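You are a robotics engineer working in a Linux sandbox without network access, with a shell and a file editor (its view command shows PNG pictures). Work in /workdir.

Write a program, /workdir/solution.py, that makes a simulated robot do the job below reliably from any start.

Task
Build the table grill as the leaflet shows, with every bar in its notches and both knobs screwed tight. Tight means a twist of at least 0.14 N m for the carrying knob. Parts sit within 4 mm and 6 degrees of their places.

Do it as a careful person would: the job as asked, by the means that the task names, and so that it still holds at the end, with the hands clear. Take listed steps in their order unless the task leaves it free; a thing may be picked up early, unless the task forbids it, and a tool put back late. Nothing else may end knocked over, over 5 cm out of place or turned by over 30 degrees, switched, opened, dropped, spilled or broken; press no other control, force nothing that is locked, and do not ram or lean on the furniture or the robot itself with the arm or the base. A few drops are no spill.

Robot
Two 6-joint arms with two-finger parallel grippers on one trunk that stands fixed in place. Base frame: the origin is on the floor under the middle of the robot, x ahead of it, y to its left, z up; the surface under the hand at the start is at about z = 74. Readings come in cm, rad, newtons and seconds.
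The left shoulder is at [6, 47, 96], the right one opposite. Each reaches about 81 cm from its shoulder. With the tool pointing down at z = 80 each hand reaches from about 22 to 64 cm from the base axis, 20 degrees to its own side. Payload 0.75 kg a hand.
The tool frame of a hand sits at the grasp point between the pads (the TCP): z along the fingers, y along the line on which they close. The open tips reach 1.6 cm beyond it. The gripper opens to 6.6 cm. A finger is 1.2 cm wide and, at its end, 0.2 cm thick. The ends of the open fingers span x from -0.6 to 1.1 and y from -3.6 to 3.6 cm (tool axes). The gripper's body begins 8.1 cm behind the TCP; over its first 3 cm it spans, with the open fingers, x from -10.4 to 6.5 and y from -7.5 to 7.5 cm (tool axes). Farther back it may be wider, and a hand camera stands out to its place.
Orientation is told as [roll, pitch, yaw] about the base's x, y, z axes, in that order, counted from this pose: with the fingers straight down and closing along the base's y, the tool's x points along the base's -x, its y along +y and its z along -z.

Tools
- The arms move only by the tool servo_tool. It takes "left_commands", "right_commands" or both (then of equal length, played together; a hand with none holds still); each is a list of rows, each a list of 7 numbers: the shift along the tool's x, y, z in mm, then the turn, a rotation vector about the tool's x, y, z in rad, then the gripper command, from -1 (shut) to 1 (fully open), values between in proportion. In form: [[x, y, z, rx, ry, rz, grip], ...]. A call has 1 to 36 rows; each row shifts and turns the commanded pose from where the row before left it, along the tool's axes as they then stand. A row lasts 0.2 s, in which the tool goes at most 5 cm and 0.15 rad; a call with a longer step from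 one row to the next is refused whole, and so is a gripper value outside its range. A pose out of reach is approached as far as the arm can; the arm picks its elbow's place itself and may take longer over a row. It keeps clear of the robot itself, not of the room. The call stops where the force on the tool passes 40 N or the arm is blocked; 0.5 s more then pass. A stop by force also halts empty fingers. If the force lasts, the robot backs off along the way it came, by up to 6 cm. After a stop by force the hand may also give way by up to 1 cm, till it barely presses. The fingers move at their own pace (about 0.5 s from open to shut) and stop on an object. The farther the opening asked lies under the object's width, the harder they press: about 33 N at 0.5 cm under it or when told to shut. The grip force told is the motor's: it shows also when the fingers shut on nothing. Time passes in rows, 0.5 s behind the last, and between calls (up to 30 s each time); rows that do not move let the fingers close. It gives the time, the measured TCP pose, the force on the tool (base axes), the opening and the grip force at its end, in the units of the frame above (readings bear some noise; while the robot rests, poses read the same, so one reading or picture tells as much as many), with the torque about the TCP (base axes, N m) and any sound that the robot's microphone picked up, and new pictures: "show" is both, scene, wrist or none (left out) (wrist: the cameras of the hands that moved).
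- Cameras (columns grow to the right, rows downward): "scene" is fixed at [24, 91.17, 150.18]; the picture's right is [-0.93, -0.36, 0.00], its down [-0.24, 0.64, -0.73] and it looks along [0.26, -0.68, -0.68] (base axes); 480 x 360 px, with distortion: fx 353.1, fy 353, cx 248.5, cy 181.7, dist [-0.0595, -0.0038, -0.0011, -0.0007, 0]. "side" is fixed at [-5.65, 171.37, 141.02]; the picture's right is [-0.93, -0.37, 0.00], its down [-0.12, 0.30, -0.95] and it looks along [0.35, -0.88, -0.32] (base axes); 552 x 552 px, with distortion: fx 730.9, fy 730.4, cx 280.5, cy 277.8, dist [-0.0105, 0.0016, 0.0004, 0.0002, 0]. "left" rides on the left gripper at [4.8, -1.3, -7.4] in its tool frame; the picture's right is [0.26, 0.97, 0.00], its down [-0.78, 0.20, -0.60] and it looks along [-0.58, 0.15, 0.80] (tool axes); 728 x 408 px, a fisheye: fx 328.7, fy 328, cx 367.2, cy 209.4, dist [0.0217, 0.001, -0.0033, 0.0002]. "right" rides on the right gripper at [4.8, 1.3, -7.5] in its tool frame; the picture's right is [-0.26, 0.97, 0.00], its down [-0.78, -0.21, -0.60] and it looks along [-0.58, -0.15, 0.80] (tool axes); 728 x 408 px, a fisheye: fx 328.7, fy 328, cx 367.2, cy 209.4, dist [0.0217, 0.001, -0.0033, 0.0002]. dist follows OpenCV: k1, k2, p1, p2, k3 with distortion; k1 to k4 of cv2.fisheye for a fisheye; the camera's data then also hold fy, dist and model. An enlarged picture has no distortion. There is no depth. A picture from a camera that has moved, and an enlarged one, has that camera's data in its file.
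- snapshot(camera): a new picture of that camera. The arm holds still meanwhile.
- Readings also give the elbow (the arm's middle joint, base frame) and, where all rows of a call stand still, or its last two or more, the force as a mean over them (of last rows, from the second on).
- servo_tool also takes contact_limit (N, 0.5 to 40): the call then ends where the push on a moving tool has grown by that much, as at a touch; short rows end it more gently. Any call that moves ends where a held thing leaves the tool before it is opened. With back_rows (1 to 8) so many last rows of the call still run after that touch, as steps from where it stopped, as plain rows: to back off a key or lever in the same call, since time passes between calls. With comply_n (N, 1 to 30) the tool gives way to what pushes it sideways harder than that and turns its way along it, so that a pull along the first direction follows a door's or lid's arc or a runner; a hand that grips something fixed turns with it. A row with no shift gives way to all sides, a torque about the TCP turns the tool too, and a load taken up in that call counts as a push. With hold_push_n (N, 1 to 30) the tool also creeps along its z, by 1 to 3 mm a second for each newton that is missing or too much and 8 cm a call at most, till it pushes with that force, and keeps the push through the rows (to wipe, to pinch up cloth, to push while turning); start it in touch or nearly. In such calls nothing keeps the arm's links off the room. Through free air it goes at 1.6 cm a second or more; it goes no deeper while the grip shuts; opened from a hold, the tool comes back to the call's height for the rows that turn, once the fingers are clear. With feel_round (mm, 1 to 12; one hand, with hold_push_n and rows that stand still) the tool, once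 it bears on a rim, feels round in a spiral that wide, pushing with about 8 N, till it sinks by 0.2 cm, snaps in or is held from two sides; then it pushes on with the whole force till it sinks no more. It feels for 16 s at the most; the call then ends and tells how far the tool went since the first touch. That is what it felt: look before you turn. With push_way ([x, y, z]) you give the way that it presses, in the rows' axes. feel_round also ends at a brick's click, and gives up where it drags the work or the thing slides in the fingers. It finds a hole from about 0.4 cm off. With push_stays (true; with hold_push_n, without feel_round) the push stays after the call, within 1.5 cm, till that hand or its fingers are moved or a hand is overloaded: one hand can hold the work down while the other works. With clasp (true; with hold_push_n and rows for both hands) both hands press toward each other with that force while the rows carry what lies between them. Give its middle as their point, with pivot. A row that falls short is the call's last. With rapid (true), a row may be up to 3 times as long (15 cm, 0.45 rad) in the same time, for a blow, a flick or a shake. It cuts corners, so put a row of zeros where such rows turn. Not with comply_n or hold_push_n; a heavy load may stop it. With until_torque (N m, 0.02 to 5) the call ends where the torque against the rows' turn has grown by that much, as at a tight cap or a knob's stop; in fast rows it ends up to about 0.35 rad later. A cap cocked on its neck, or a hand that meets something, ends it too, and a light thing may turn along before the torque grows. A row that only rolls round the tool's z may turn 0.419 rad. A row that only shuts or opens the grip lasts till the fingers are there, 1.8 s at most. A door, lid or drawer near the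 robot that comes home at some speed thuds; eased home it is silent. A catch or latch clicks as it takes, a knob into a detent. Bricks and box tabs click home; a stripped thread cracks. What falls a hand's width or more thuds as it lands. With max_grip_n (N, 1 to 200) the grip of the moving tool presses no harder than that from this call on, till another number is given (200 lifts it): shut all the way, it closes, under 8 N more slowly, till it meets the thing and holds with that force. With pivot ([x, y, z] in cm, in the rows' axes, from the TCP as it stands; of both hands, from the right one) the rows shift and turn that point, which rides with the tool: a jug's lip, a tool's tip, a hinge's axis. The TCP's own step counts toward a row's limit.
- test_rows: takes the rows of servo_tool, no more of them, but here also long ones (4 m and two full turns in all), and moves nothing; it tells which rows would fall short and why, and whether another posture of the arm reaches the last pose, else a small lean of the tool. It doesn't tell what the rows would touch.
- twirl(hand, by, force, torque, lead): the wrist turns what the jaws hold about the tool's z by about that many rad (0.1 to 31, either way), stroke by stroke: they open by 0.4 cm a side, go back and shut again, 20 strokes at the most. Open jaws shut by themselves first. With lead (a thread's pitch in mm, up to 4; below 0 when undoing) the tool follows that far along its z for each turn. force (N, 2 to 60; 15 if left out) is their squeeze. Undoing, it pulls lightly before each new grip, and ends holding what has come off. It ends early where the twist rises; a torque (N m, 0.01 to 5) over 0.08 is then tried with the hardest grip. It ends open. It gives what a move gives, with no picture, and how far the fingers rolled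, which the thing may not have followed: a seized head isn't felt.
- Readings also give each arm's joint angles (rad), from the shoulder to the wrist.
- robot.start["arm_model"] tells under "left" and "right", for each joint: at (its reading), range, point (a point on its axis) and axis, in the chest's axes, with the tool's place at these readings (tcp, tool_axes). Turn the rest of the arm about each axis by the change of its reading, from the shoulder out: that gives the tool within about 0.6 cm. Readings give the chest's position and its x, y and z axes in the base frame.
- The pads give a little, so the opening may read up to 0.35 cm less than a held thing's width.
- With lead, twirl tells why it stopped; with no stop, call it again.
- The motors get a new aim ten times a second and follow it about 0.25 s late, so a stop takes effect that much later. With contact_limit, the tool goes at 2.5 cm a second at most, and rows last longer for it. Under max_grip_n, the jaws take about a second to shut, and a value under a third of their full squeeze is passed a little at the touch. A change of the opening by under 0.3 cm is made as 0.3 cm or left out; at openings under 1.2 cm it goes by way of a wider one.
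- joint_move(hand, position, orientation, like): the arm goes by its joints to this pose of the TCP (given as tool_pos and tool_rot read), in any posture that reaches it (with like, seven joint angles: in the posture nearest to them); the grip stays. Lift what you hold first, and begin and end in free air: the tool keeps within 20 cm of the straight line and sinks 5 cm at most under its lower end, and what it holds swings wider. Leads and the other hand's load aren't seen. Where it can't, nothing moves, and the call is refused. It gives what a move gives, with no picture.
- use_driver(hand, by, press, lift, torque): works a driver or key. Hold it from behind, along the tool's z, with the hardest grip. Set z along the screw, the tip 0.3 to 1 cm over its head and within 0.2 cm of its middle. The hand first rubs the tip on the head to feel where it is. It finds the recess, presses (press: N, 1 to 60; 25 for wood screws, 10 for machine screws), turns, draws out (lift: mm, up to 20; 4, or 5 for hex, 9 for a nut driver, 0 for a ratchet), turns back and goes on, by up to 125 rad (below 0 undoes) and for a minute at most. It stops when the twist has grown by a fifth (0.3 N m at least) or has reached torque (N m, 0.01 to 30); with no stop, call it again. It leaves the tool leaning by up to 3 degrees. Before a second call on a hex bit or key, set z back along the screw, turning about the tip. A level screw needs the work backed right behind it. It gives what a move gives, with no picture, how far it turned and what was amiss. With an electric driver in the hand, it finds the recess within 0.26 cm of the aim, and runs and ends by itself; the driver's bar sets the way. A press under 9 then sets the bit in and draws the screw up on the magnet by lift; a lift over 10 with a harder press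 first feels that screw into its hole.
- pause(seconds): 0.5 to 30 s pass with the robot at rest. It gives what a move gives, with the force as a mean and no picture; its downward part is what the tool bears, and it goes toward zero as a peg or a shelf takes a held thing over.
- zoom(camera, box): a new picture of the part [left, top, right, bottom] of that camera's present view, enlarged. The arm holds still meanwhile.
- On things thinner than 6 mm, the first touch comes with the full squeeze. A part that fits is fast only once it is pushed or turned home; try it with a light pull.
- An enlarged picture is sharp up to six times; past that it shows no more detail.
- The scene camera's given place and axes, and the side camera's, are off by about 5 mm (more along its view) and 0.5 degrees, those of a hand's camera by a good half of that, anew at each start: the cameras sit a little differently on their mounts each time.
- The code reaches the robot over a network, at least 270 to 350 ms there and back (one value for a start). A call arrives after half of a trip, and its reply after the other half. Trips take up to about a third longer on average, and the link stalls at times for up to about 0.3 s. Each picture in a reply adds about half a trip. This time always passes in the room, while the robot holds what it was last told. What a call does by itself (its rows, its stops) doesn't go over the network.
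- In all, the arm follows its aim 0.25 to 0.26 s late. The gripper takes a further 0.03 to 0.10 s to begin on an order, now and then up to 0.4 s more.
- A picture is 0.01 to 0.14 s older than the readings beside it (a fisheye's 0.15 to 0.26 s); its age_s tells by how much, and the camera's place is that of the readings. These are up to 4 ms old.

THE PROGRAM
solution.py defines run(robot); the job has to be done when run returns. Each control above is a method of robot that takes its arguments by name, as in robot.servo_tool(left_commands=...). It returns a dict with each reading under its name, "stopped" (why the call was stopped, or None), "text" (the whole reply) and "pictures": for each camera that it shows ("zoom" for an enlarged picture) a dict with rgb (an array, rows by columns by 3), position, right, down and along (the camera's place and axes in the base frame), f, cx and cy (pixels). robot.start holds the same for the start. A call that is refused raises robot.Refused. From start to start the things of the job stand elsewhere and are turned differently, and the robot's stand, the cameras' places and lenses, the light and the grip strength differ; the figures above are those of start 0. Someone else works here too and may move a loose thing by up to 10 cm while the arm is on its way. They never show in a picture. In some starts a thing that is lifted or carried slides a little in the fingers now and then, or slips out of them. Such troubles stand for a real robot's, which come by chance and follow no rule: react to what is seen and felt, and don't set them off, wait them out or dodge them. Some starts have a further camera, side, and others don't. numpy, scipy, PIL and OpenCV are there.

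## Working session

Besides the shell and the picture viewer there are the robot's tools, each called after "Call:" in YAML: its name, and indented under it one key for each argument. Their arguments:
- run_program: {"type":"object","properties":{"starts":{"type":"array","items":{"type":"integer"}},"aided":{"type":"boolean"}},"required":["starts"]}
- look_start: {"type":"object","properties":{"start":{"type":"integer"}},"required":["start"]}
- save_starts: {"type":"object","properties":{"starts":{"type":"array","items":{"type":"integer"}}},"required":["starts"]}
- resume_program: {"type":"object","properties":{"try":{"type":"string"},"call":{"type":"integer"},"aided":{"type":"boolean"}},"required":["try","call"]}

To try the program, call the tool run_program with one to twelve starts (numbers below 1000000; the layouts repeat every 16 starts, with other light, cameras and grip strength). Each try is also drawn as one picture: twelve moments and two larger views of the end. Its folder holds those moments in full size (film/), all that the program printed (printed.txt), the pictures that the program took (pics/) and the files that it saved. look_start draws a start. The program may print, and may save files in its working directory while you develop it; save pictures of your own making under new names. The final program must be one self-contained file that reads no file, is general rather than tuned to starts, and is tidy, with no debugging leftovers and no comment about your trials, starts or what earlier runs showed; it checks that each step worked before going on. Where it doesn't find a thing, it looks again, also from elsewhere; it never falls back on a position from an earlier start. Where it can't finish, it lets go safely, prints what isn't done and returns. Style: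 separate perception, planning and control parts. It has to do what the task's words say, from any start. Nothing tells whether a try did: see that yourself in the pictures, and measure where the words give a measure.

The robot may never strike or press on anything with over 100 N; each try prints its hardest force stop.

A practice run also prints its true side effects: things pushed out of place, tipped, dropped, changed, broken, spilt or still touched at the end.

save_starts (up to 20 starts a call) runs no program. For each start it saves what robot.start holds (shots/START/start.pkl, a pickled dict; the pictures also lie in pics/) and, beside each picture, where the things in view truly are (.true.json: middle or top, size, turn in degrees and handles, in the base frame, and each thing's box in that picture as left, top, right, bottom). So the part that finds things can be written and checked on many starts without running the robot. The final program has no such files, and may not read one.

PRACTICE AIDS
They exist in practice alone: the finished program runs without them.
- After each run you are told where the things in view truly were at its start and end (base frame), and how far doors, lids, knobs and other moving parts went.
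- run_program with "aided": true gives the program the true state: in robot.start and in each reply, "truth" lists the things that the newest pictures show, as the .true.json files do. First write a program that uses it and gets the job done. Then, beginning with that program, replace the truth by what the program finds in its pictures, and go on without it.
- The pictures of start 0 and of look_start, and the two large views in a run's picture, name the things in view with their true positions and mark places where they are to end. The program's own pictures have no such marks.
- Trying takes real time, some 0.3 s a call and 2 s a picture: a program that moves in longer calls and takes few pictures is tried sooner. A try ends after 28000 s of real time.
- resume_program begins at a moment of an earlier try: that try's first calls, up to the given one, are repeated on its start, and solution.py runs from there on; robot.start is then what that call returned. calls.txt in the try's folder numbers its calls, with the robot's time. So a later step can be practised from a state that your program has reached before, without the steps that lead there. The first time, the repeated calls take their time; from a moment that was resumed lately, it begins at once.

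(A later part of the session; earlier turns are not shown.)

```bash
cd /workdir/dev; cat src/40_*.py
```

```text
# ======================================================================================
# Perception: finding things by their colours on a map of the table
# ======================================================================================

CELL = 0.35
MAP_X, MAP_Y = np.arange(14, 84, CELL), np.arange(-78, 76, CELL)

# Ranges of log(red / green), log(blue / green) and log(green), counted from the table's own.
COLOURS = {
    "table": ((-0.08, 0.07), (-0.08, 0.07), (-1.2, 9)),
    "dark": ((0.06, 0.27), (0.02, 0.22), (-9, -0.45)),
    "steel": ((0.07, 0.40), (-0.03, 0.22), (-1.0, 9)),
    "white": ((0.07, 0.27), (0.02, 0.22), (-0.3, 9)),
    "wood": ((0.09, 0.65), (-0.48, 0.03), (-1.2, 9)),
    "blue": ((-9, 0.1), (0.22, 9), (-9, 9)),
    "red": ((0.62, 9), (-0.55, 0.15), (-9, 9)),
    "brass": ((0.1, 9), (-9, -0.45), (-9, 9)),
}
COLOUR_OF = {"brick": "wood", "cup": "brass", "gutter": "steel", "frame": "red", "bearer": "steel", "bar": "blue",
             "back plate": "steel", "knob": "wood"}

# What the larger things look like from above: colour, height and rectangles (x0, x1, y0, y1).
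PATCHES = {
    "firebox": [(colour, 3.2, [(-12.4, 12.4, -7, 8.4), (-2, 2, -11, -7)]) for colour in ("dark", "other")],
    "leaflet": [("white", 2.0, [(-21, 21, 1, 7)])],
    "rack": [("other", 0.5, [(-4.5, 4.5, -19.4, 2.1)]), ("wood", 2.2, [(-2.8, 2.8, -18.7, 2.1)]),
             ("red", 4.5, [(-6, 6, -4.8, 0.5)])],
}


def patches(kind, rest):
    if kind in PATCHES:
        return PATCHES[kind]
    corners = apply(rest, shape_of(kind).corners)
    (x0, y0, _), (x1, y1, top) = corners.min(0), corners.max(0)
    trim = 0.3 if kind in ("cup", "knob") else 0.1
    return [(COLOUR_OF[kind], 0.85 * top, [(x0 + trim, x1 - trim, y0 + trim, y1 - trim)])]


def stencil(rectangles, yaw):
    """Weights that add up to one over the turned rectangles and to minus one in a band round them."""
    half = int((np.hypot(*np.abs(rectangles).reshape(-1, 2, 2).max((0, 2))) + 2) / CELL)
    x, y = np.mgrid[-half:half + 1, -half:half + 1] * CELL
    u, v = math.cos(yaw) * x + math.sin(yaw) * y, math.cos(yaw) * y - math.sin(yaw) * x
    outside = np.min([np.maximum(np.maximum(x0 - u, u - x1), np.maximum(y0 - v, v - y1))
                      for x0, x1, y0, y1 in rectangles], 0)
    inner, band = np.clip(0.5 - outside / CELL, 0, 1), np.clip(1.5 - np.abs(outside - 0.95) / CELL, 0, 1)
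    return (inner / inner.sum() - 0.7 * band / band.sum()).astype("f4")


class Chart:
    """Some views laid over the table, with all that is already known painted out of them."""
    GRAIN = 4

    def __init__(self, views, table=None):
        self.views, self.known, self.ends, self.open, self.hues = views, [], [], [], []
        for view in views:
            pixels = np.stack(np.meshgrid(*[np.arange(self.GRAIN / 2, n, self.GRAIN) - 0.5 for n in view.size]), -1)
            rays = view.rays(pixels.reshape(-1, 2))
            ends = view.eye + rays * ((view.eye[2] - TABLE) / np.maximum(-rays[:, 2], 0.2))[:, None]
            shown = view.shows(ends) & ~STAND.hides(view.eye, ends) & (rays[:, 2] < -0.2)
            self.ends.append(ends)
            glare = cv2.resize((view.rgb[..., 1] > 243).astype("f4"), pixels.shape[1::-1], interpolation=cv2.INTER_AREA)
            self.open.append(cv2.erode(shown.reshape(glare.shape).astype("f4"), np.ones((5, 5))) * (1 - 0.7 * glare))
            logs = np.log(cv2.GaussianBlur(view.rgb.astype("f4"), (0, 0), 0.8) + 8)
            hues = logs - logs[..., 1:2] * np.float32([1, 0, 1])
            self.hues.append(hues[..., [0, 2, 1]])
        for side in SHOULDERS:
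            self.count_from_table([i for i, view in enumerate(views) if view.side == side])
        self.table = self.outline() if table is None else table

    def count_from_table(self, indices):
        """Takes the table's green, as this camera sees it, for the zero of the hues."""
        if indices:
            half = self.GRAIN // 2
            hues = np.concatenate([self.hues[i][half::self.GRAIN, half::self.GRAIN][self.open[i] > 0.5] for i in indices])
            green = hues[(hues[:, 0] + 0.6 * hues[:, 1] < -0.1) & (hues[:, 0] < 0) & (hues[:, 2] > 4.3)]
            for i in indices:
                self.hues[i] = self.hues[i] - (np.median(green, 0) if len(green) else np.float32([-0.15, -0.12, 5.3]))

    def paint_out(self, thing):
        self.known.append(thing)
        back = inv(thing.T)
        for view, ends, mask in zip(self.views, self.ends, self.open):
            mask[thing.shape.hides(apply(back, view.eye), apply(back, ends), 0.25).reshape(mask.shape)] = 0

    def evidence(self, colour, height):
        """For each cell at this height, from 1 where it has the colour to -1 where it has not."""
        if colour == "other":
            return -self.evidence("table", height)
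        cells = np.stack(np.meshgrid(MAP_X, MAP_Y, [TABLE + height], indexing="ij"), -1)[:, :, 0].astype("f4")
        low, high = np.float32(COLOURS[colour]).T
        total, weights = 0.0, 0.03
        for view, hues, mask in zip(self.views, self.hues, self.open):
            at = view.pixels(cells).astype("f4")
            seen = cv2.remap(hues, at, None, cv2.INTER_LINEAR)
            match = np.clip(0.5 + np.minimum(seen - low, high - seen) / np.float32([0.05, 0.05, 0.3]), 0, 1).prod(2)
            steep = (view.eye[2] - TABLE - height) / np.linalg.norm(cells - view.eye, axis=2)
            weight = cv2.remap(mask, (at + 0.5) / self.GRAIN - 0.5, None, cv2.INTER_NEAREST) * steep ** 4
            total, weights = total + weight * (2 * match - 1), weights + weight
        return (total / weights).astype("f4")

    def candidates(self, kind, rest, count):
        """The poses, with their scores, at which the map looks most like this kind of thing."""
        layers = [(np.where(self.table > 1.2, self.evidence(colour, height), np.float32(-1)), rectangles)
                  for colour, height, rectangles in patches(kind, rest)]
        radius = shape_of(kind).radius
        yaws = np.arange(0, np.pi if rest is UPRIGHT and kind not in PATCHES else 2 * np.pi, min(0.4, 0.6 / radius))
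        best, turn = np.full(layers[0][0].shape, -9, "f4"), np.zeros(layers[0][0].shape)
        for yaw in yaws:
            score = sum(cv2.filter2D(layer, -1, stencil(rectangles, yaw), borderType=cv2.BORDER_CONSTANT)
                        for layer, rectangles in layers) / (1.7 * len(layers))
            best, turn = np.maximum(best, score), np.where(score > best, yaw, turn)
        i, j = np.nonzero(best == ndimage.maximum_filter(best, 7))
        return [(best[i[n], j[n]], upright(MAP_X[i[n]], MAP_Y[j[n]], turn[i[n], j[n]]) @ rest)
                for n in np.argsort(-best[i, j])[:count]]

    def best_views(self, shape, T, count):
        """The views that show most of a shape."""
        points = apply(T, shape.points[::1 + len(shape.points) // 60])
        return sorted(self.views, key=lambda view: view.shows(points, self.known).mean() ** 2
                      / np.linalg.norm(view.eye - points.mean(0)))[-count:]

    def measure(self, shape, T, slack):
        """Fits a resting shape to two views; returns the better fit."""
        fits = [fit(shape, T, resting_freedom(shape, T, slack), [view], self.known) for view in self.best_views(shape, T, 2)]
        return max(fits, key=lambda seen: seen.share * min(1.0, seen.count / 40))

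    def measure_all_round(self, shape, T, free):
        """Fits a shape to several views at once; returns its pose and the share of its edges that they show."""
        views = self.best_views(shape, T, 4)
        T = fit(shape, T, free, views, self.known).T
        fits = [fit(shape, T, freedom(0.1, 0.004), [view], self.known, 1) for view in views]
        return T, sum(seen.share * seen.count for seen in fits) / (20 + sum(seen.count for seen in fits))

    def find(self, kind, count, rests=(UPRIGHT,), load=(), slack=0.5, last=None):
        """Up to count things of a kind that rest on the table in one of these ways.

        The load is what each bears, as things in its own frame.  One that has been seen before is
        sought at and round the place where it was last.
        """
        shape = shape_of(kind)
        if load:
            shape = Shape(shape.solids + [solid.moved(part.T) for part in load for solid in part.shape.solids], 0.6)
        guesses = [(score, turned(T, apply(T, shape.centre), about(2, flip)), rest)
                   for rest in rests for score, T in self.candidates(kind, rest, count + 4) if score > (0.2 if kind in PATCHES else 0.35)
                   for flip in (0, np.pi)[:1 + (kind == "firebox" or rest is not UPRIGHT)]]
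        if last:
            guesses = [(0.6, last.T, UPRIGHT)] + [(score, T, rest) for score, T, rest in guesses
                                                  if np.linalg.norm((T - last.T)[:3, 3]) < 13 and T[:3, 0] @ last.T[:3, 0] > 0.5]
        rated, found = [], []
        for score, T, rest in guesses:
            seen = self.measure(shape, T, slack)
            if seen.share > 0.4:
                rating = score + seen.share * (1 + 2 * (kind in PATCHES)) - 0.1 * (rest is not UPRIGHT)
                rated.append((rating, laid_down(seen.T, rest)))
        for rating, T in sorted(rated, key=lambda pair: -pair[0]):
            thing = Thing(kind, T)
            if len(found) < count and rating > 0.85 and not any(overlap(thing, other) for other in self.known):
                self.enter(thing, load)
                found.append(thing)
        return found

    def enter(self, thing, load):
        for new in [thing] + [replace(part, T=thing.T @ part.T, carrier=thing) for part in load]:
            self.paint_out(new)

    def find_carrier(self, kind, before):
        """The firebox, the rack or the leaflet, with all that it bore among the things known before."""
        old = next((thing for thing in before if thing.kind == kind), None)
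        if old is None:
            self.find(kind, 1, load=[Thing(*slot) for slot in RACK_SLOTS if kind == "rack"], slack=1.0)
            return
        load = [replace(part, T=inv(old.T) @ part.T) for part in before if part.carrier is old]
        if not self.find(kind, 1, load=load, slack=1.0, last=old):
            self.enter(Thing(kind, old.T), load)

    def find_lodged(self, kind):
        """A part that has dropped into a vacant slot of the rack or onto a vacant seat."""
        places = {"rack": [T for slot_kind, T in RACK_SLOTS if slot_kind == kind], "firebox": dict(STEPS)[kind]}
        shape, best, lodged = shape_of(kind), 0.55, None
        for carrier in self.known:
            for place in places.get(carrier.kind, ()):
                if not any(overlap(Thing(kind, carrier.T @ place), other) for other in self.known if other.kind == kind):
                    seen, share = self.measure_all_round(shape, carrier.T @ place, freedom([0.5, 0.2, 0.2], [0.08, 0.03, 0.02]))
                    if share > best:
                        best, lodged = share, Thing(kind, seen, carrier)
                        if carrier.kind == "firebox" and seated(lodged, carrier.T @ place):
                            lodged.seat = place
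        if lodged:
            self.paint_out(lodged)

    def missing(self, kind):
        return len(dict(STEPS)[kind]) - sum(thing.kind == kind for thing in self.known)

    def take_stock(self, before, fallen):
        """Finds all things anew; parts of the fallen kinds, and missing ones, need not stand upright."""
        for kind in ("firebox", "leaflet", "rack"):
            self.find_carrier(kind, before)
        kinds = sorted(dict(STEPS), key=lambda kind: kind == "gutter")
        for kind in kinds:
            if self.missing(kind) and kind not in PLATES:
                self.find(kind, self.missing(kind), [UPRIGHT] + FALLEN[kind] * (kind in fallen))
        for kind in kinds:
            if self.missing(kind):
                self.find(kind, self.missing(kind), FALLEN[kind])
            if self.missing(kind):
                self.find_lodged(kind)
        return self.known

    def outline(self):
        """For each cell, how far it lies inside the table's outline."""
        labels = ndimage.label(ndimage.binary_opening(self.evidence("table", 0.0) > 0.1, iterations=2))[0]
        sizes = np.bincount(labels.ravel())
        cells = np.argwhere((labels > 0) & (sizes[labels] >= 0.1 * sizes[1:].max()))
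        outline = cv2.fillConvexPoly(np.zeros(labels.shape, "u1"), cv2.convexHull(cells[:, ::-1].astype("i4")), 1)
        return ndimage.distance_transform_edt(np.pad(outline, 1))[1:-1, 1:-1] * CELL


def overlap(thing, other):
    """Whether a good part of a thing lies within another's bounds."""
    X = apply(inv(other.T) @ thing.T, thing.shape.points)
    return other.kind != "firebox" and ((X > other.shape.low - 0.1) & (X < other.shape.high + 0.1)).all(1).mean() > 0.15


def resting_freedom(shape, T, slack):
    """A resting thing may be off in the table's plane; the camera's error adds a little in the rest."""
    return freedom([slack, slack, 0.15], [0.005, 0.005, slack / max(shape.radius, 5.0)], pose(T[:3, :3].T, shape.centre))


def laid_down(T, rest, z=TABLE):
    """The nearest pose in which a thing rests in the given way."""
    flat = T @ inv(rest)
    return upright(flat[0, 3], flat[1, 3], yaw_of(flat), z) @ rest
```

```bash
cd /workdir/dev; cat src/45_*.py src/50_*.py src/55_*.py
```

```text
# ======================================================================================
# Perception: the firebox, and a part against the grill
# ======================================================================================

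def sight_firebox(view, poses, slack):
    """The firebox in a view that is not yet calibrated, near one of the poses and either way round."""
    guesses = [T @ upright(0, 0, flip, 0) for T in poses for flip in (0, np.pi)]
    return max((fit(shape_of("firebox"), T, np.c_[freedom([slack, slack, 0.4], [0.02, 0.02, 0.05 * slack]),
                                                  freedom(0.15, 0.015, inv(T) @ view.T)], [view]) for T in guesses),
               key=lambda seen: seen.share)


def agreeing(sightings):
    """The sightings of the firebox that agree with most others on which side is its front."""
    fronts = np.array([seen.T[:3, 1] * seen.share for _, seen in sightings])
    lead = fronts[(fronts @ fronts.sum(0)).argmax()]
    return [sighting for sighting, front in zip(sightings, fronts) if front @ lead > 0]


def hold_freedom(hold, slack=1.0):
    """A held part lies between the pads, but may have slid along them and swung."""
    return freedom([0.25 * slack, 0.1, 0.25 * slack], [0.02, 0.04 * slack, 0.015], inv(hold) @ pose(None, FINGERTIP))


def standing_freedom(thing, held_out):
    """How far a charted thing may be off: one in a slot, a seat or the other hand may also lean."""
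    in_seat = thing.carrier is not None and thing.carrier.kind == "firebox"
    lean = 0.05 if thing.carrier or thing.T[2, 2] < 0.9 else 0.006
    turns = [0.1, 0.05, 0.07] if held_out else [lean, 0.03 if in_seat else 0.006, 0.3 / max(thing.shape.radius, 5.0)]
    level = pose(thing.T[:3, :3].T @ about(2, yaw_of(thing.T)), thing.shape.centre)
    return freedom(0.55 if held_out else [0.4, 0.4, 0.25], turns, level)


def misplacement(part, T):
    """How far a part is from a pose: at its middle, in height at its worst corner, and in angle."""
    D = inv(T) @ part.T
    if part.kind in ROUND or D[0, 0] < 0:
        D = D @ upright(0, 0, -yaw_of(D) if part.kind in ROUND else np.pi, 0)
    corners, centre = part.shape.corners, part.shape.centre
    return (np.linalg.norm(apply(D, centre) - centre), np.abs((apply(D, corners) - corners)[:, 2]).max(),
            np.linalg.norm(rotvec(D[:3, :3])))


def seated(part, T, slack=1.0):
    """Whether a part is in a seat; a knob may be anywhere on its thread."""
    if part.kind == "knob":
        T = shifted(T, np.clip(part.T[2, 3] - T[2, 3], 0, THREAD) * UP)
    middle, height, angle = misplacement(part, T)
    return middle < 0.28 * slack and height < 0.3 * slack and angle < 0.1 * slack


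class Gauge:
    """Measures against the grill as built so far, so that the errors of the arms cancel."""

    def __init__(self, bench):
        self.bench, self.built, self.grill = bench, [], shape_of("firebox")

    def anchor(self, view, part, slack=0.2):
        """The firebox as one view shows it; the part only stands in the way."""
        firebox = self.bench.firebox
        built = [(thing, id(thing.seat)) for thing in self.bench.but(part) if thing.seat is not None]
        if built != self.built:
            self.built, self.grill = built, Shape(firebox.shape.solids + [
                solid.moved(inv(firebox.T) @ thing.T) for thing, _ in built for solid in thing.shape.solids], 0.6)
        T = laid_down(firebox.T, UPRIGHT)
        free = np.c_[freedom([slack, slack, 0.1], [0.003, 0.003, slack / 20]), freedom(0.05, 0.004, inv(T) @ view.T)]
        return fit(self.grill, T, free, [view], self.bench.but(firebox, *[thing for thing, _ in built]))

    def displaced(self, views):
        """The seated parts that these views show out of their seats, or not at all."""
        firebox, found = self.bench.firebox, []
        for view in views:
            view.T = firebox.T @ inv(self.anchor(view, None, 0.4).T) @ view.T
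        for part in [thing for thing in self.bench.things if thing.seat is not None]:
            seen = fit(part.shape, part.T, freedom(0.2, 0.03, pose(None, part.shape.centre)), views, self.bench.but(part))
            if seen.count > 100 and (seen.share < 0.3 or not seated(Thing(part.kind, seen.T), firebox.T @ part.seat, 1.3)):
                found.append(part)
        return found

    def measure(self, part, free, near, far):
        """Fits a part in the far camera's view and then in the near one's, both set right by the grill."""
        anchors = [self.anchor(view, part) for view in (near, far)]
        if anchors[0].share > 0.3:
            self.bench.move(self.bench.firebox, anchors[0].T)
        far.T = self.bench.firebox.T @ inv(anchors[1].T) @ far.T
        best, floor = Fit(part.T), freedom(0.04, 0.003, pose(None, part.shape.centre))
        for view, anchor in zip((far, near), anchors[::-1]):
            seen = fit(part.shape, best.T, free, [view], self.bench.but(part))
            if anchor.share > 0.3 and seen.share > 0.35 and seen.count > 15:
                best, free = seen, np.linalg.cholesky(9 * seen.covariance + floor @ floor.T)
        return best

    def stud(self, knob, views):
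        """Where the stud under a knob stands in views that have been set right; its frame has some play."""
        frame = min(self.bench.all("frame"), key=lambda frame: np.linalg.norm(frame.middle - knob.middle))
        seen = fit(frame_top(), frame.T, freedom([0.08, 0.12, 0.05], 0.003, pose(None, STUD)), views, self.bench.but(frame))
        return apply(seen.T if seen.share > 0.35 else frame.T, STUD)


# ======================================================================================
# Planning: clearance, ways through free air, and viewpoints
# ======================================================================================

@dataclass
class Rig:
    """An arm as an obstacle: its opening, and points of what it holds in the tool's frame."""
    side: str
    gap: float = WIDE_OPEN
    load: np.ndarray = field(default_factory=lambda: np.zeros((0, 3)))

    def balls(self, q):
        held = apply(tool_pose(self.side, q), self.load)
        return np.r_[arm_balls(self.side, q, self.gap), np.c_[held, np.zeros(len(held))]]


def ball_gaps(balls, others):
    """How far each of the balls lies from the nearest of the others."""
    return (cdist(balls[:, :3], others[:, :3]) - others[:, 3]).min(1) - balls[:, 3]


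class Obstacles:
    """The table, the robot's stand, some things, and balls that stand for the other arm."""

    def __init__(self, things, balls=()):
        self.bodies = [(thing.shape, inv(thing.T), thing.middle) for thing in things] + [(STAND, UPRIGHT, STAND.centre)]
        self.balls = np.reshape(balls, (-1, 4))

    def clearance(self, balls, enough=3.0):
        """The least distance of a set of balls from anything, as far as it is under enough; or of each of many sets."""
        X, radii = balls[..., :3].reshape(-1, 3), balls[..., 3].ravel()
        gaps = np.minimum(enough, X[:, 2] - radii - TABLE)
        low, high = X.min(0) - radii.max() - enough, X.max(0) + radii.max() + enough
        for body, back, centre in self.bodies:
            if (centre + body.radius > low).all() and (centre - body.radius < high).all():
                local = X @ back[:3, :3].T + back[:3, 3]
                near = np.flatnonzero(np.maximum(body.low - local, local - body.high).max(1) - radii < gaps)
                if len(near):
                    gaps[near] = np.minimum(gaps[near], body.distance(local[near]) - radii[near])
        if len(self.balls):
            gaps = np.minimum(gaps, ball_gaps(balls.reshape(-1, 4), self.balls) - 1.0)
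        return gaps.reshape(balls.shape[:-1]).min(-1)


def straight(side, A, B, step=1.0):
    """The postures along the straight way of the tool from A to B."""
    turn = rotvec(A[:3, :3].T @ B[:3, :3])
    n = 1 + int(max(np.linalg.norm(B[:3, 3] - A[:3, 3]), 20 * np.linalg.norm(turn)) / step)
    return [joints_for(side, pose(A[:3, :3] @ rot(t * turn), A[:3, 3] + t * (B[:3, 3] - A[:3, 3])))
            for t in np.linspace(0, 1, n + 1)]


def sweep(a, b):
    """About how far the hand goes between two postures."""
    return float(np.linalg.norm((b - a) * [55, 55, 45, 20, 22, 12]))


def way_length(way):
    return sum(sweep(a, b) for a, b in zip(way, way[1:]))


def route(rig, start, goal, obstacles, margin=2.0):
    """A list of postures from start to goal that keeps clear of the obstacles, or None."""
    @lru_cache(None)
    def room(*q):
        return obstacles.clearance(rig.balls(np.array(q)), margin + 0.2)

    def free(a, b, widening=0.15):
        """A way may begin and end nearer to things than the margin, if it soon gets clear of them."""
        length = sweep(a, b)
        return all(room(*(a + t * (b - a))) >= min(margin, room(*a) - 0.15 + widening * t * length,
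                                                   room(*b) - 0.15 + widening * (1 - t) * length)
                   for t in sorted(np.linspace(0, 1, 3 + int(length / 2))[1:-1], key=lambda t: abs(t - 0.5)))

    def raised(q):
        """The posture itself, and the ones above it that a free way leads to."""
        T, ways = tool_pose(rig.side, q), [[q]]
        inward = unit((SHOULDERS[rig.side] - T[:3, 3]) * [1, 1, 0])
        for height in (4, 9, 15, 22):
            for back in (0, 3, 7):
                above = joints_for(rig.side, shifted(T, height * UP + back * inward))
                if joint_room(above) > 0 and room(*above) > min(margin, room(*q)) - 0.15 and free(ways[-1][-1], above, 0):
                    ways.append(ways[-1] + [above])
                    break
        return ways

    if free(start, goal):
        return [start, goal]
    pairs = sorted(itertools.product(raised(start), raised(goal)), key=lambda pair: len(pair[0]) + len(pair[1]))
    for up, down in pairs[1:]:
        if free(up[-1], down[-1]):
            return up + down[::-1]
    rng, detours = np.random.default_rng(0), []
    for spread in np.linspace(0.2, 0.8, 600):
        up, down = pairs[rng.integers(len(pairs))]
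        via = (up[-1] + down[-1]) / 2 + spread * rng.normal([0, -0.5, 0, 0, 0, 0], [1, 1, 1, 1, 1, 2])
        if joint_room(via) > 0.05:
            detours.append((up, via, down))
    for up, via, down in sorted(detours, key=lambda detour: way_length([*detour[0], detour[1], *detour[2][::-1]])):
        if room(*via) > margin and free(up[-1], via) and free(via, down[-1]):
            return up + [via] + down[::-1]
    return None


def filled(way):
    """A way of postures with more of them in between."""
    return [a + t * (b - a) for a, b in zip(way, way[1:]) for t in np.linspace(0, 1, 12)]


def aimed(side, mount, eye, target, rolls=24):
    """The postures in which the camera is at the eye and sees the target between the open fingers."""
    ray = mount[:3, :3] @ unit([0.03 if side == "right" else -0.03, 0.1, 1.0])
    sight = unit(np.subtract(target, eye))
    R = rot(unit(np.cross(ray, sight)) * math.acos(np.clip(ray @ sight, -1, 1)))
    turns = [rot(sight * roll) @ R for roll in np.arange(rolls) * 2 * np.pi / rolls]
    postures = [joints_for(side, pose(R, eye - R @ mount[:3, 3])) for R in turns]
    return [q for q in postures if joint_room(q) > 0.08]


def bearing(azimuth, elevation):
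    return np.array([math.cos(azimuth) * math.cos(elevation), math.sin(azimuth) * math.cos(elevation), math.sin(elevation)])


def information(thing, side, q, mount, gap, balls, others):
    """What the edges that a hand's camera would see of a thing tell about its pose."""
    tool, shape = tool_pose(side, q), thing.shape
    camera = inv(thing.T) @ tool @ mount
    index = shape.visible(camera[:3, 3])
    x, y, z = apply(inv(camera), shape.points[index]).T
    index = index[(np.abs(x) < 1.2 * z) & (np.abs(y) < 0.6 * z)]
    index = index[in_sight(apply(thing.T, shape.points[index]), tool, mount, gap, balls, others)]
    rays = shape.points[index] - camera[:3, 3]
    normals = unit(np.cross(rays, shape.directions[index])) / np.linalg.norm(rays, axis=1, keepdims=True)
    J = np.c_[normals, np.cross(shape.points[index], normals)] / 0.008
    return J.T @ J


def viewpoints(side, mount, target, obstacles):
    """Free postures from which a hand's camera looks at a point."""
    for azimuth, elevation, distance in itertools.product(np.arange(0, 6.2, 0.35), (0.25, 0.5, 0.75, 1.05), (22, 30)):
        eye = target + distance * bearing(azimuth, elevation)
        if np.linalg.norm(eye - SHOULDERS[side]) < 70:
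            natural = sorted(aimed(side, mount, eye, target, 16), key=lambda q: abs(q[3]) + abs(q[5]))
            yield from itertools.islice((q for q in natural[:4] if obstacles.clearance(arm_balls(side, q, WIDE_OPEN)) > 2.5), 1)


def best_viewpoint(watcher, worker, part, bench, obstacles):
    """The posture from which one arm best measures the part that the other holds over the grill."""
    balls, things = arm_balls(worker.side, worker.q, worker.gap), bench.but(part)
    known = np.diag([10.0] * 3 + [400.0] * 3) + 0.3 * information(
        part, worker.side, worker.q, worker.calibration.mount, round(worker.gap, 1), (), things)
    corners = list(itertools.product(*np.c_[part.shape.low, part.shape.high]))
    marks = apply(bench.firebox.T, bench.firebox.shape.points[::12])
    mount = watcher.calibration.mount

    def doubt(q):
        total = known + information(part, watcher.side, q, mount, WIDE_OPEN, balls, things)
        shown = in_sight(marks, tool_pose(watcher.side, q), mount, WIDE_OPEN, balls, [part]).mean()
        return Fit(part.T, covariance=inv(total)).error_at(corners) / (0.2 + shown) * (1 + sweep(watcher.q, q) / 200)

    postures = list(viewpoints(watcher.side, mount, part.middle - UP, obstacles))
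    if obstacles.clearance(arm_balls(watcher.side, watcher.q, WIDE_OPEN)) > 2.0:
        postures.append(watcher.q)
    if not postures:
        raise Trouble(f"there is no place from which to watch the {part.kind}")
    return min(postures, key=doubt)


def window(arm, part):
    """The part of an arm's picture that shows a part and enough of the grill round it."""
    x, y, z = apply(inv(arm.T @ arm.calibration.mount) @ part.T, part.shape.corners).T
    radius = np.hypot(x, y) + 1e-6
    pixels = np.c_[x, y] * (arm.focal * np.arctan2(radius, z) / radius)[:, None] + arm.picture_size / 2
    middle = (pixels.min(0) + pixels.max(0)) / 2
    half = np.minimum(np.maximum(np.ptp(pixels, axis=0) / 2 + 25, 140), arm.picture_size / 2)
    middle = np.clip(middle, half, arm.picture_size - half)
    return np.r_[middle - half, middle + half]


def lookout(side, T, obstacles):
    """The posture from which the open hand looks at what it is going to grip at T."""
    inward = np.cross(UP, unit(SHOULDERS[side] - T[:3, 3]))
    for (back, up), lean in itertools.product(((8, 3), (8, 6), (10, 0), (4, 6), (12, 6), (4, 3), (0, 4.4)), (0.0, 0.25)):
        R = rot(lean * inward) @ T[:3, :3]
        q = joints_for(side, pose(R, T[:3, 3] + up * UP - back * R[:, 2]))
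        if joint_room(q) > 0.02 and obstacles.clearance(arm_balls(side, q, WIDE_OPEN)) > 1.0:
            return q
    raise Trouble("there is no room to look before gripping")
```

```bash
cd /workdir/dev; cat src/60_*.py
```

```text
# ======================================================================================
# Planning: grips.  Costs are arrays over [arm, grip, symmetry of the thing].
# ======================================================================================

SIDES = list(SHOULDERS)
NEVER, RELAY = 1e3, 4.0
PLAY_TO_TAKE, PLAY_TO_LEAVE = 1.2, 1.0


def flank(z):
    """The frame of a handle that the hand comes at from the side, at this height of the part."""
    return pose(about(0, -np.pi / 2), (0, 0, z))


# Where things are pinched: the width between the pads, a frame whose y lies across them and whose
# z points to the hand, and the spots (along x, along z) for the fingertips.  The firebox is held
# by its walls.  Handles that do not face upward serve for parts that have fallen over.
HANDLES = {
    "firebox": [(1.5, upright(s * 11.85, 0, np.pi / 2, 0), [(0, 3.3), (2.2, 3.3), (4.2, 3.3)]) for s in (-1, 1)] + [
        (1.92, upright(0, 7.66, 0, 0), [(0, 3.3), (4.0, 3.3), (8.0, 3.3)]), (0.3, upright(0, -6.85, 0, 0), [(3.6, 3.3), (9.0, 3.3)])],
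    "brick": [(5.2, UPRIGHT, [(0, 1.3), (1.5, 1.3), (3.0, 1.3)]), (2.6, flank(1.3), [(3.5, 1.2)])],
    "cup": [(3.2, UPRIGHT, [(0, 1.7)])],
    "gutter": [(2.2, UPRIGHT, [(0, 0.7), (2.0, 0.7), (4.0, 0.7), (8.0, 0.7)]), (1.7, flank(0.85), [(9.7, -0.4)])],
    "frame": [(0.4, UPRIGHT, [(2.1, 6.0), (3.6, 5.7), (5.8, 5.7)])],
    "bearer": [(0.4, UPRIGHT, [(0, 1.6), (3.6, 0.8), (7.2, 0.8)]), (2.4, flank(1.2), [(0, 0.0), (3.6, 0.0), (7.2, 0.0)])],
    "bar": [(1.8, UPRIGHT, [(0, 0.9), (2.0, 0.9), (3.5, 0.9), (6.3, 0.9)]), (1.9, flank(0.95), [(5.43, -0.2)]),
            (1.8, pose(about(0, np.pi)), [(3.5, -1.55)]), (1.4, pose(about(0, np.pi)), [(5.43, -0.7)])],
    "back plate": [(0.26, UPRIGHT, [(0, 9.2), (3.0, 9.2), (6.0, 9.2)])],
    "knob": [(3.0, UPRIGHT, [(0, 2.6)])],
}


class Grips:
    """The ways to hold a kind of thing, as poses of the tool in the thing's frame."""

    def __init__(self, kind):
        order = 1 if kind == "firebox" else 16 if kind in ROUND else 2
        point = np.zeros(3) if kind == "knob" else FINGERTIP
        rows = []
        for (width, frame, spots), tilt, flip in itertools.product(HANDLES[kind], np.radians(np.arange(-60, 61, 10)), (0, np.pi)):
            R, facing = about(1, tilt) @ FINGERS_DOWN @ about(2, flip), frame[:3, 2]
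            if tilt >= 0 or kind == "firebox" or abs(facing[1]) > 0.5:
                for along, height in {(s * along, height) for along, height in spots for s in (-1, 1)}:
                    rows.append((frame @ pose(R, (along, 0, height) - R @ point), facing, width, tilt, along))
        poses, facing, self.width, tilt, along = map(np.array, zip(*rows))
        self.kind, self.vertical, self.from_above = kind, tilt == 0, facing[:, 2] > 0.5
        self.turns = np.array([pose(about(2, k * 2 * np.pi / order)) for k in range(order)])
        self.poses = self.turns @ poses[:, None]
        self.cost = 0.5 * (tilt / 0.6) ** 2 + (kind != "firebox") * (along / 5.0) ** 2
        aloft = upright(60, 0, z=2 * TABLE)
        self.cost[Obstacles([Thing(kind, aloft)]).clearance(self.balls(aloft, 0.1, 0.0))[:, 0] < 0] = NEVER
        self.cost[[self.snags(*row) for row in zip(poses, facing, self.width)]] = NEVER
        # As a last resort the hand leans sideways, and the part turns with it as the fingers shut.
        self.leans = [(25 * abs(angle), turned(UPRIGHT, shape_of(kind).centre, about(0, angle)))
                      for angle in ((0, -0.22, 0.22, -0.44, 0.44) if kind in LONG else (0,))]

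    def snags(self, T, facing, width):
        """Whether the fingers would catch on the thing itself, on their way down or as they shut."""
        points = shape_of(self.kind).points
        above = np.concatenate([points - lift * facing for lift in np.arange(0.0, 4.0, 0.7)])
        return any(fingers(round(width + play, 1)).distance(apply(inv(T), X)).min() < 0 for play, X in ((0.1, points), (0.6, above)))

    def balls(self, T, play, doubt):
        """The open hand in every grip on a thing at T, swollen by the doubt far from the fingertips."""
        balls = np.array([hand_balls(round(width + play, 1)) for width in self.width])[:, None]
        tools = T @ self.poses
        X = balls[..., :3] @ tools[..., :3, :3].swapaxes(-1, -2) + tools[..., None, :3, 3]
        radii = balls[..., 3:] + doubt * (FINGERTIP[2] - balls[..., 2:3])
        return np.concatenate([X, np.broadcast_to(radii, X.shape[:-1] + (1,))], -1)

    def crowding(self, T, obstacles, play, doubt=0.02):
        """How near the hand comes to other things in the grips that it can come down on."""
        balls = self.balls(T, play, doubt)
        room, level = np.zeros(balls.shape[:2]), np.abs(T[2] @ self.poses[..., 1, None])[..., 0] < 0.5
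        level &= (T[2] @ self.poses[..., 2, None])[..., 0] < -0.4
        if level.any():
            room[level] = obstacles.clearance(balls[level], 1.2)
        return np.where(room > 0.1, 0.15 / np.maximum(room, 0.1), NEVER)

    def strain(self, T, least=0.04):
        """How near to their limits the arms come, in the grips and above them; T may be a stack of poses."""
        if len(T) > 200:
            return np.concatenate([self.strain(half, least) for half in np.array_split(T, 2)])
        tools = T[..., None, None, :, :] @ self.poses
        room = np.stack([np.minimum(*(joint_room(joints_for(side, shifted(tools, lift * UP))) for lift in (0, 4.5)))
                         for side in SIDES], -3)
        return np.where(room > least, 0.15 / np.maximum(room, least), NEVER)

    def to_take(self, T, obstacles):
        """The last axis of these costs runs through the symmetries once for each lean."""
        return np.concatenate([extra + self.cost[:, None] + self.strain(T @ lean) + self.crowding(T @ lean, obstacles, PLAY_TO_TAKE)
                               for extra, lean in self.leans], -1)

    def to_seat(self, costs):
        """A knob may be set on at a slant, but one of the arms has to turn it with the tool along its axis."""
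        if self.kind == "knob":
            return costs + 2.0 * ~self.vertical[:, None] + costs[..., self.vertical, :].min((-1, -2, -3), keepdims=True)
        return costs


grips_of = lru_cache(None)(Grips)


# ======================================================================================
# Planning: which part goes where
# ======================================================================================

# Where a part may be held out to the other hand.
MEETINGS = np.array([upright(x, y, yaw, z) @ pose(about(0, roll)) for x, y, z, yaw, roll in itertools.product(
    (27, 35, 43), (-9, 0, 9), (96, 104), np.arange(12) * np.pi / 6, np.arange(-2, 3) * np.pi / 4)])


@dataclass
class Transfer:
    """One arm takes a part in a grip and brings it, turned by a symmetry, to a goal.

    The goal is a seat, a spot on the table, or a place in the air where an onward transfer begins.
    """
    part: Thing
    side: str
    row: int
    grip: np.ndarray
    lean: np.ndarray
    origin: np.ndarray
    goal: np.ndarray
    turn: np.ndarray
    seat: np.ndarray = None
    onward: "Transfer" = None
    setbacks: int = 0

    @property
    def width(self):
        return grips_of(self.part.kind).width[self.row]


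def transfer(part, take, leave, goal, seat=None):
    """The best transfer for the given costs of taking and of leaving."""
    grips = grips_of(part.kind)
    arm, row = np.unravel_index((take.min(-1) + leave.min(-1)).argmin(), take.shape[:2])
    (lean, first), last = divmod(take[arm, row].argmin(), len(grips.turns)), leave[arm, row].argmin()
    turn = grips.turns[last] @ inv(grips.turns[first])
    lean = grips.leans[lean][1]
    return Transfer(part, SIDES[arm], row, grips.poses[row, first], lean, part.T @ lean, goal, turn, seat)


def cheapest(costs, count):
    """The indices of the lowest of the costs that can be met."""
    return [index for index in zip(*np.unravel_index(np.argsort(costs, axis=None)[:count], costs.shape)) if costs[index] < NEVER]


def only(costs, *index):
    """Costs of the same shape that allow nothing but one choice."""
    choice = np.full(costs.shape, np.inf)
    choice[index] = 0
    return choice


def pair_costs(kind, takes, leaves):
    """For [part, seat]: the cost of one transfer, and the cost when a part may also be handed on."""
    takes, leaves = np.min(takes, -1), np.min(leaves, -1)
    direct = (takes[:, None] + leaves[None]).min((-1, -2))
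    relayed = RELAY * (4 if kind in PLATES else 1) + takes.min((-1, -2))[:, None] + leaves.min((-1, -2))[None]
    return direct, np.minimum(direct, relayed)


def meetings(grips, take, leave):
    """Yields, best first: a pose in which to hold a part out, the arm and row that hold it, and the other's costs of taking it."""
    strain, aloft, options = grips.strain(MEETINGS, 0.2), upright(60, 0, z=2 * TABLE), []
    hands = grips.balls(aloft, PLAY_TO_TAKE, 0.0) + [0, 0, 0, 1.5]
    for arm, row in cheapest(take.min(-1), 50):
        symmetry = take[arm, row].argmin() % len(grips.turns)
        beside = grips.cost[:, None] + grips.crowding(aloft, Obstacles([], hands[row, symmetry]), PLAY_TO_TAKE)
        costs = take[arm, row].min() + strain[:, arm, row, symmetry] + (
            (strain[:, 1 - arm] + beside).min(-1) + leave[1 - arm].min(-1)).min(-1)
        options += [(costs[n], n, arm, row, beside) for n, in cheapest(costs, 10)]
    for _, n, arm, row, beside in sorted(options, key=lambda option: option[0]):
        yield MEETINGS[n], (arm, row), strain[n] + beside + only(leave, 1 - arm)


def cells(X):
    return np.rint((np.asarray(X)[..., :2] - (MAP_X[0], MAP_Y[0])) / CELL).astype("i4")


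def distance_map(things):
    """For each cell of the table, how far it lies from the nearest of these things."""
    free = np.ones((len(MAP_X), len(MAP_Y)), "u1")
    for thing in things:
        cv2.fillConvexPoly(free, cv2.convexHull(cells(apply(thing.T, thing.shape.corners))[:, ::-1].copy()), 0)
    return ndimage.distance_transform_edt(free) * CELL


def room_on(distances, kind, T, below=99.0):
    """The least value of a map under a thing, or under its lowest part; T may be a stack of poses."""
    points = shape_of(kind).points
    points = points[points[:, 2] < below]
    points = points[::1 + len(points) // 150]
    i, j = np.moveaxis(cells(points @ T[..., :3, :3].swapaxes(-1, -2) + T[..., None, :3, 3]), -1, 0)
    return distances[np.clip(i, 0, len(MAP_X) - 1), np.clip(j, 0, len(MAP_Y) - 1)].min(-1)


class Bench:
    """What is known of the table and of the things on it, and the plans that follow from it."""

    def __init__(self, things, table):
        self.things, self.table = things, table

    @property
    def firebox(self):
        return self.all("firebox")[0]

    def all(self, kind):
        return [thing for thing in self.things if thing.kind == kind]

    def but(self, *left_out):
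        return [thing for thing in self.things if thing not in left_out]

    def occupant(self, seat):
        return next((thing for thing in self.things if thing.seat is seat), None)

    def loose(self, kind):
        return [thing for thing in self.all(kind) if thing.seat is None]

    def vacant(self, kind):
        """The numbers of the seats that still wait for this kind of part."""
        return [n for n, seat in enumerate(dict(STEPS)[kind]) if not self.occupant(seat)]

    def slack_knobs(self):
        return [knob for knob in self.all("knob") if knob.seat is not None and not knob.tight]

    def progress(self):
        return sum((thing.seat is not None) + thing.tight for thing in self.things)

    def undone(self):
        """What is still to be done, in words."""
        return ([f"{len(self.vacant(kind))} x {kind} not in place" for kind, _ in STEPS if self.vacant(kind)]
                + ["a knob not tight" for _ in self.slack_knobs()])

    def move(self, thing, T):
        """Puts a thing, with all that it carries, at a new pose."""
        change = T @ inv(thing.T)
        for other in self.things:
            if other is thing or other.carrier is thing:
                other.T = change @ other.T

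    def taking(self, part):
        return grips_of(part.kind).to_take(part.T, Obstacles(self.but(part)))

    def grip_to_turn(self, knob):
        """The arm that best turns a seated knob, and its grip."""
        costs = self.taking(knob) + NEVER * ~grips_of("knob").vertical[:, None]
        if costs.min() >= NEVER:
            raise Trouble("no arm can turn a knob")
        plan = transfer(knob, costs, costs, knob.T)
        return plan.side, plan.grip, plan.width

    def next_transfer(self, kind, seats):
        """The transfer that best brings a step forward; a seated part may be moved on to a farther seat."""
        grips, parts = grips_of(kind), self.all(kind)
        if not self.loose(kind):
            raise Trouble(f"a {kind} is missing")
        takes = [self.taking(part) for part in parts]
        goals = [self.firebox.T @ seat for seat in seats]
        leaves = [grips.to_seat(grips.strain(goal) + grips.crowding(goal, Obstacles(self.but(self.occupant(seat))), PLAY_TO_LEAVE))
                  for goal, seat in zip(goals, seats)]
        direct, costs = pair_costs(kind, takes, leaves)
        stays = np.array([[part.seat is seat for seat in seats] for part in parts])
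        pairs = [(i, j) for i, j in zip(*linear_sum_assignment(np.where(stays, -1.0, costs))) if not self.occupant(seats[j])]
        for i, j in sorted(pairs, key=lambda pair: (direct[pair] >= NEVER, -leaves[pair[1]].min())):
            if direct[i, j] < NEVER:
                return transfer(parts[i], takes[i], leaves[j], goals[j], seats[j])
            plan = None if kind in PLATES else self.to_spot(parts[i], takes[i], leaves[j])
            if plan is None and kind not in ROUND:
                plan = self.hand_to_hand(parts[i], takes[i], leaves[j], seats[j])
            if plan:
                return plan
        raise Trouble(f"no arm can bring a {kind} to its place")

    def hand_to_hand(self, part, take, leave, seat):
        """One arm holds the part out and the other takes it on: to its seat, or else upright to a spot."""
        grips, obstacles = grips_of(part.kind), Obstacles(self.but(part))
        onward = np.minimum(leave, RELAY + leave.min()) if part.kind in LONG else leave
        for T, (arm, row), again in meetings(grips, take, onward):
            first = replace(transfer(part, take, only(leave, arm, row), T), turn=UPRIGHT)
            second = transfer(part, again, onward, self.firebox.T @ seat, seat)
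            balls = [arm_balls(plan.side, joints_for(plan.side, T @ plan.grip), plan.width + PLAY_TO_TAKE) for plan in (first, second)]
            if obstacles.clearance(np.concatenate(balls)) > 2.5 and ball_gaps(*balls).min() > 2.0:
                spot = self.to_spot(part, again + only(again, 1 - arm, second.row), leave)
                if spot:
                    first.onward = replace(second if leave[1 - arm, second.row].min() < NEVER else spot, origin=spot.goal @ spot.turn)
                    return first
        return None

    def to_spot(self, part, take, onward=None, ghosts=()):
        """A transfer to a free spot of the table, from which the part can go on at the given costs."""
        grips, things = grips_of(part.kind), self.but(part) + list(ghosts)
        yaws = [0.0] if part.kind in ROUND else np.arange(6) * np.pi / 6
        spots = np.array([upright(*spot) for spot in itertools.product(range(22, 62, 2), range(-50, 51, 2), yaws)])
        room = room_on(np.minimum(self.table, distance_map(things)), part.kind, spots)
        spots, room = spots[room > 2.0], room[room > 2.0]
        obstacles = Obstacles(things)
        onward = grips.cost[:, None] + (np.zeros(take.shape) if onward is None else onward)

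        def both_ways(leave, again):
            return (take.min(-1) + leave.min(-1)).min((-1, -2)) + (again.min(-1) + onward.min(-1)).min((-1, -2))

        strain = grips.strain(spots, 0.1) + NEVER * ~grips.from_above[:, None]
        rough = both_ways(strain, strain) + 2 / np.minimum(room, 5) + 0.01 * np.linalg.norm(spots[:, :3, 3] - part.middle, axis=1)
        best, plan = NEVER, None
        for n in np.argsort(rough)[:60]:
            if rough[n] < best:
                leave = strain[n] + grips.crowding(spots[n], obstacles, PLAY_TO_TAKE)
                cost = rough[n] + both_ways(leave, leave) - both_ways(strain[n], strain[n])
                if cost < best:
                    best, plan = cost, transfer(part, take, leave, spots[n])
        return plan
```

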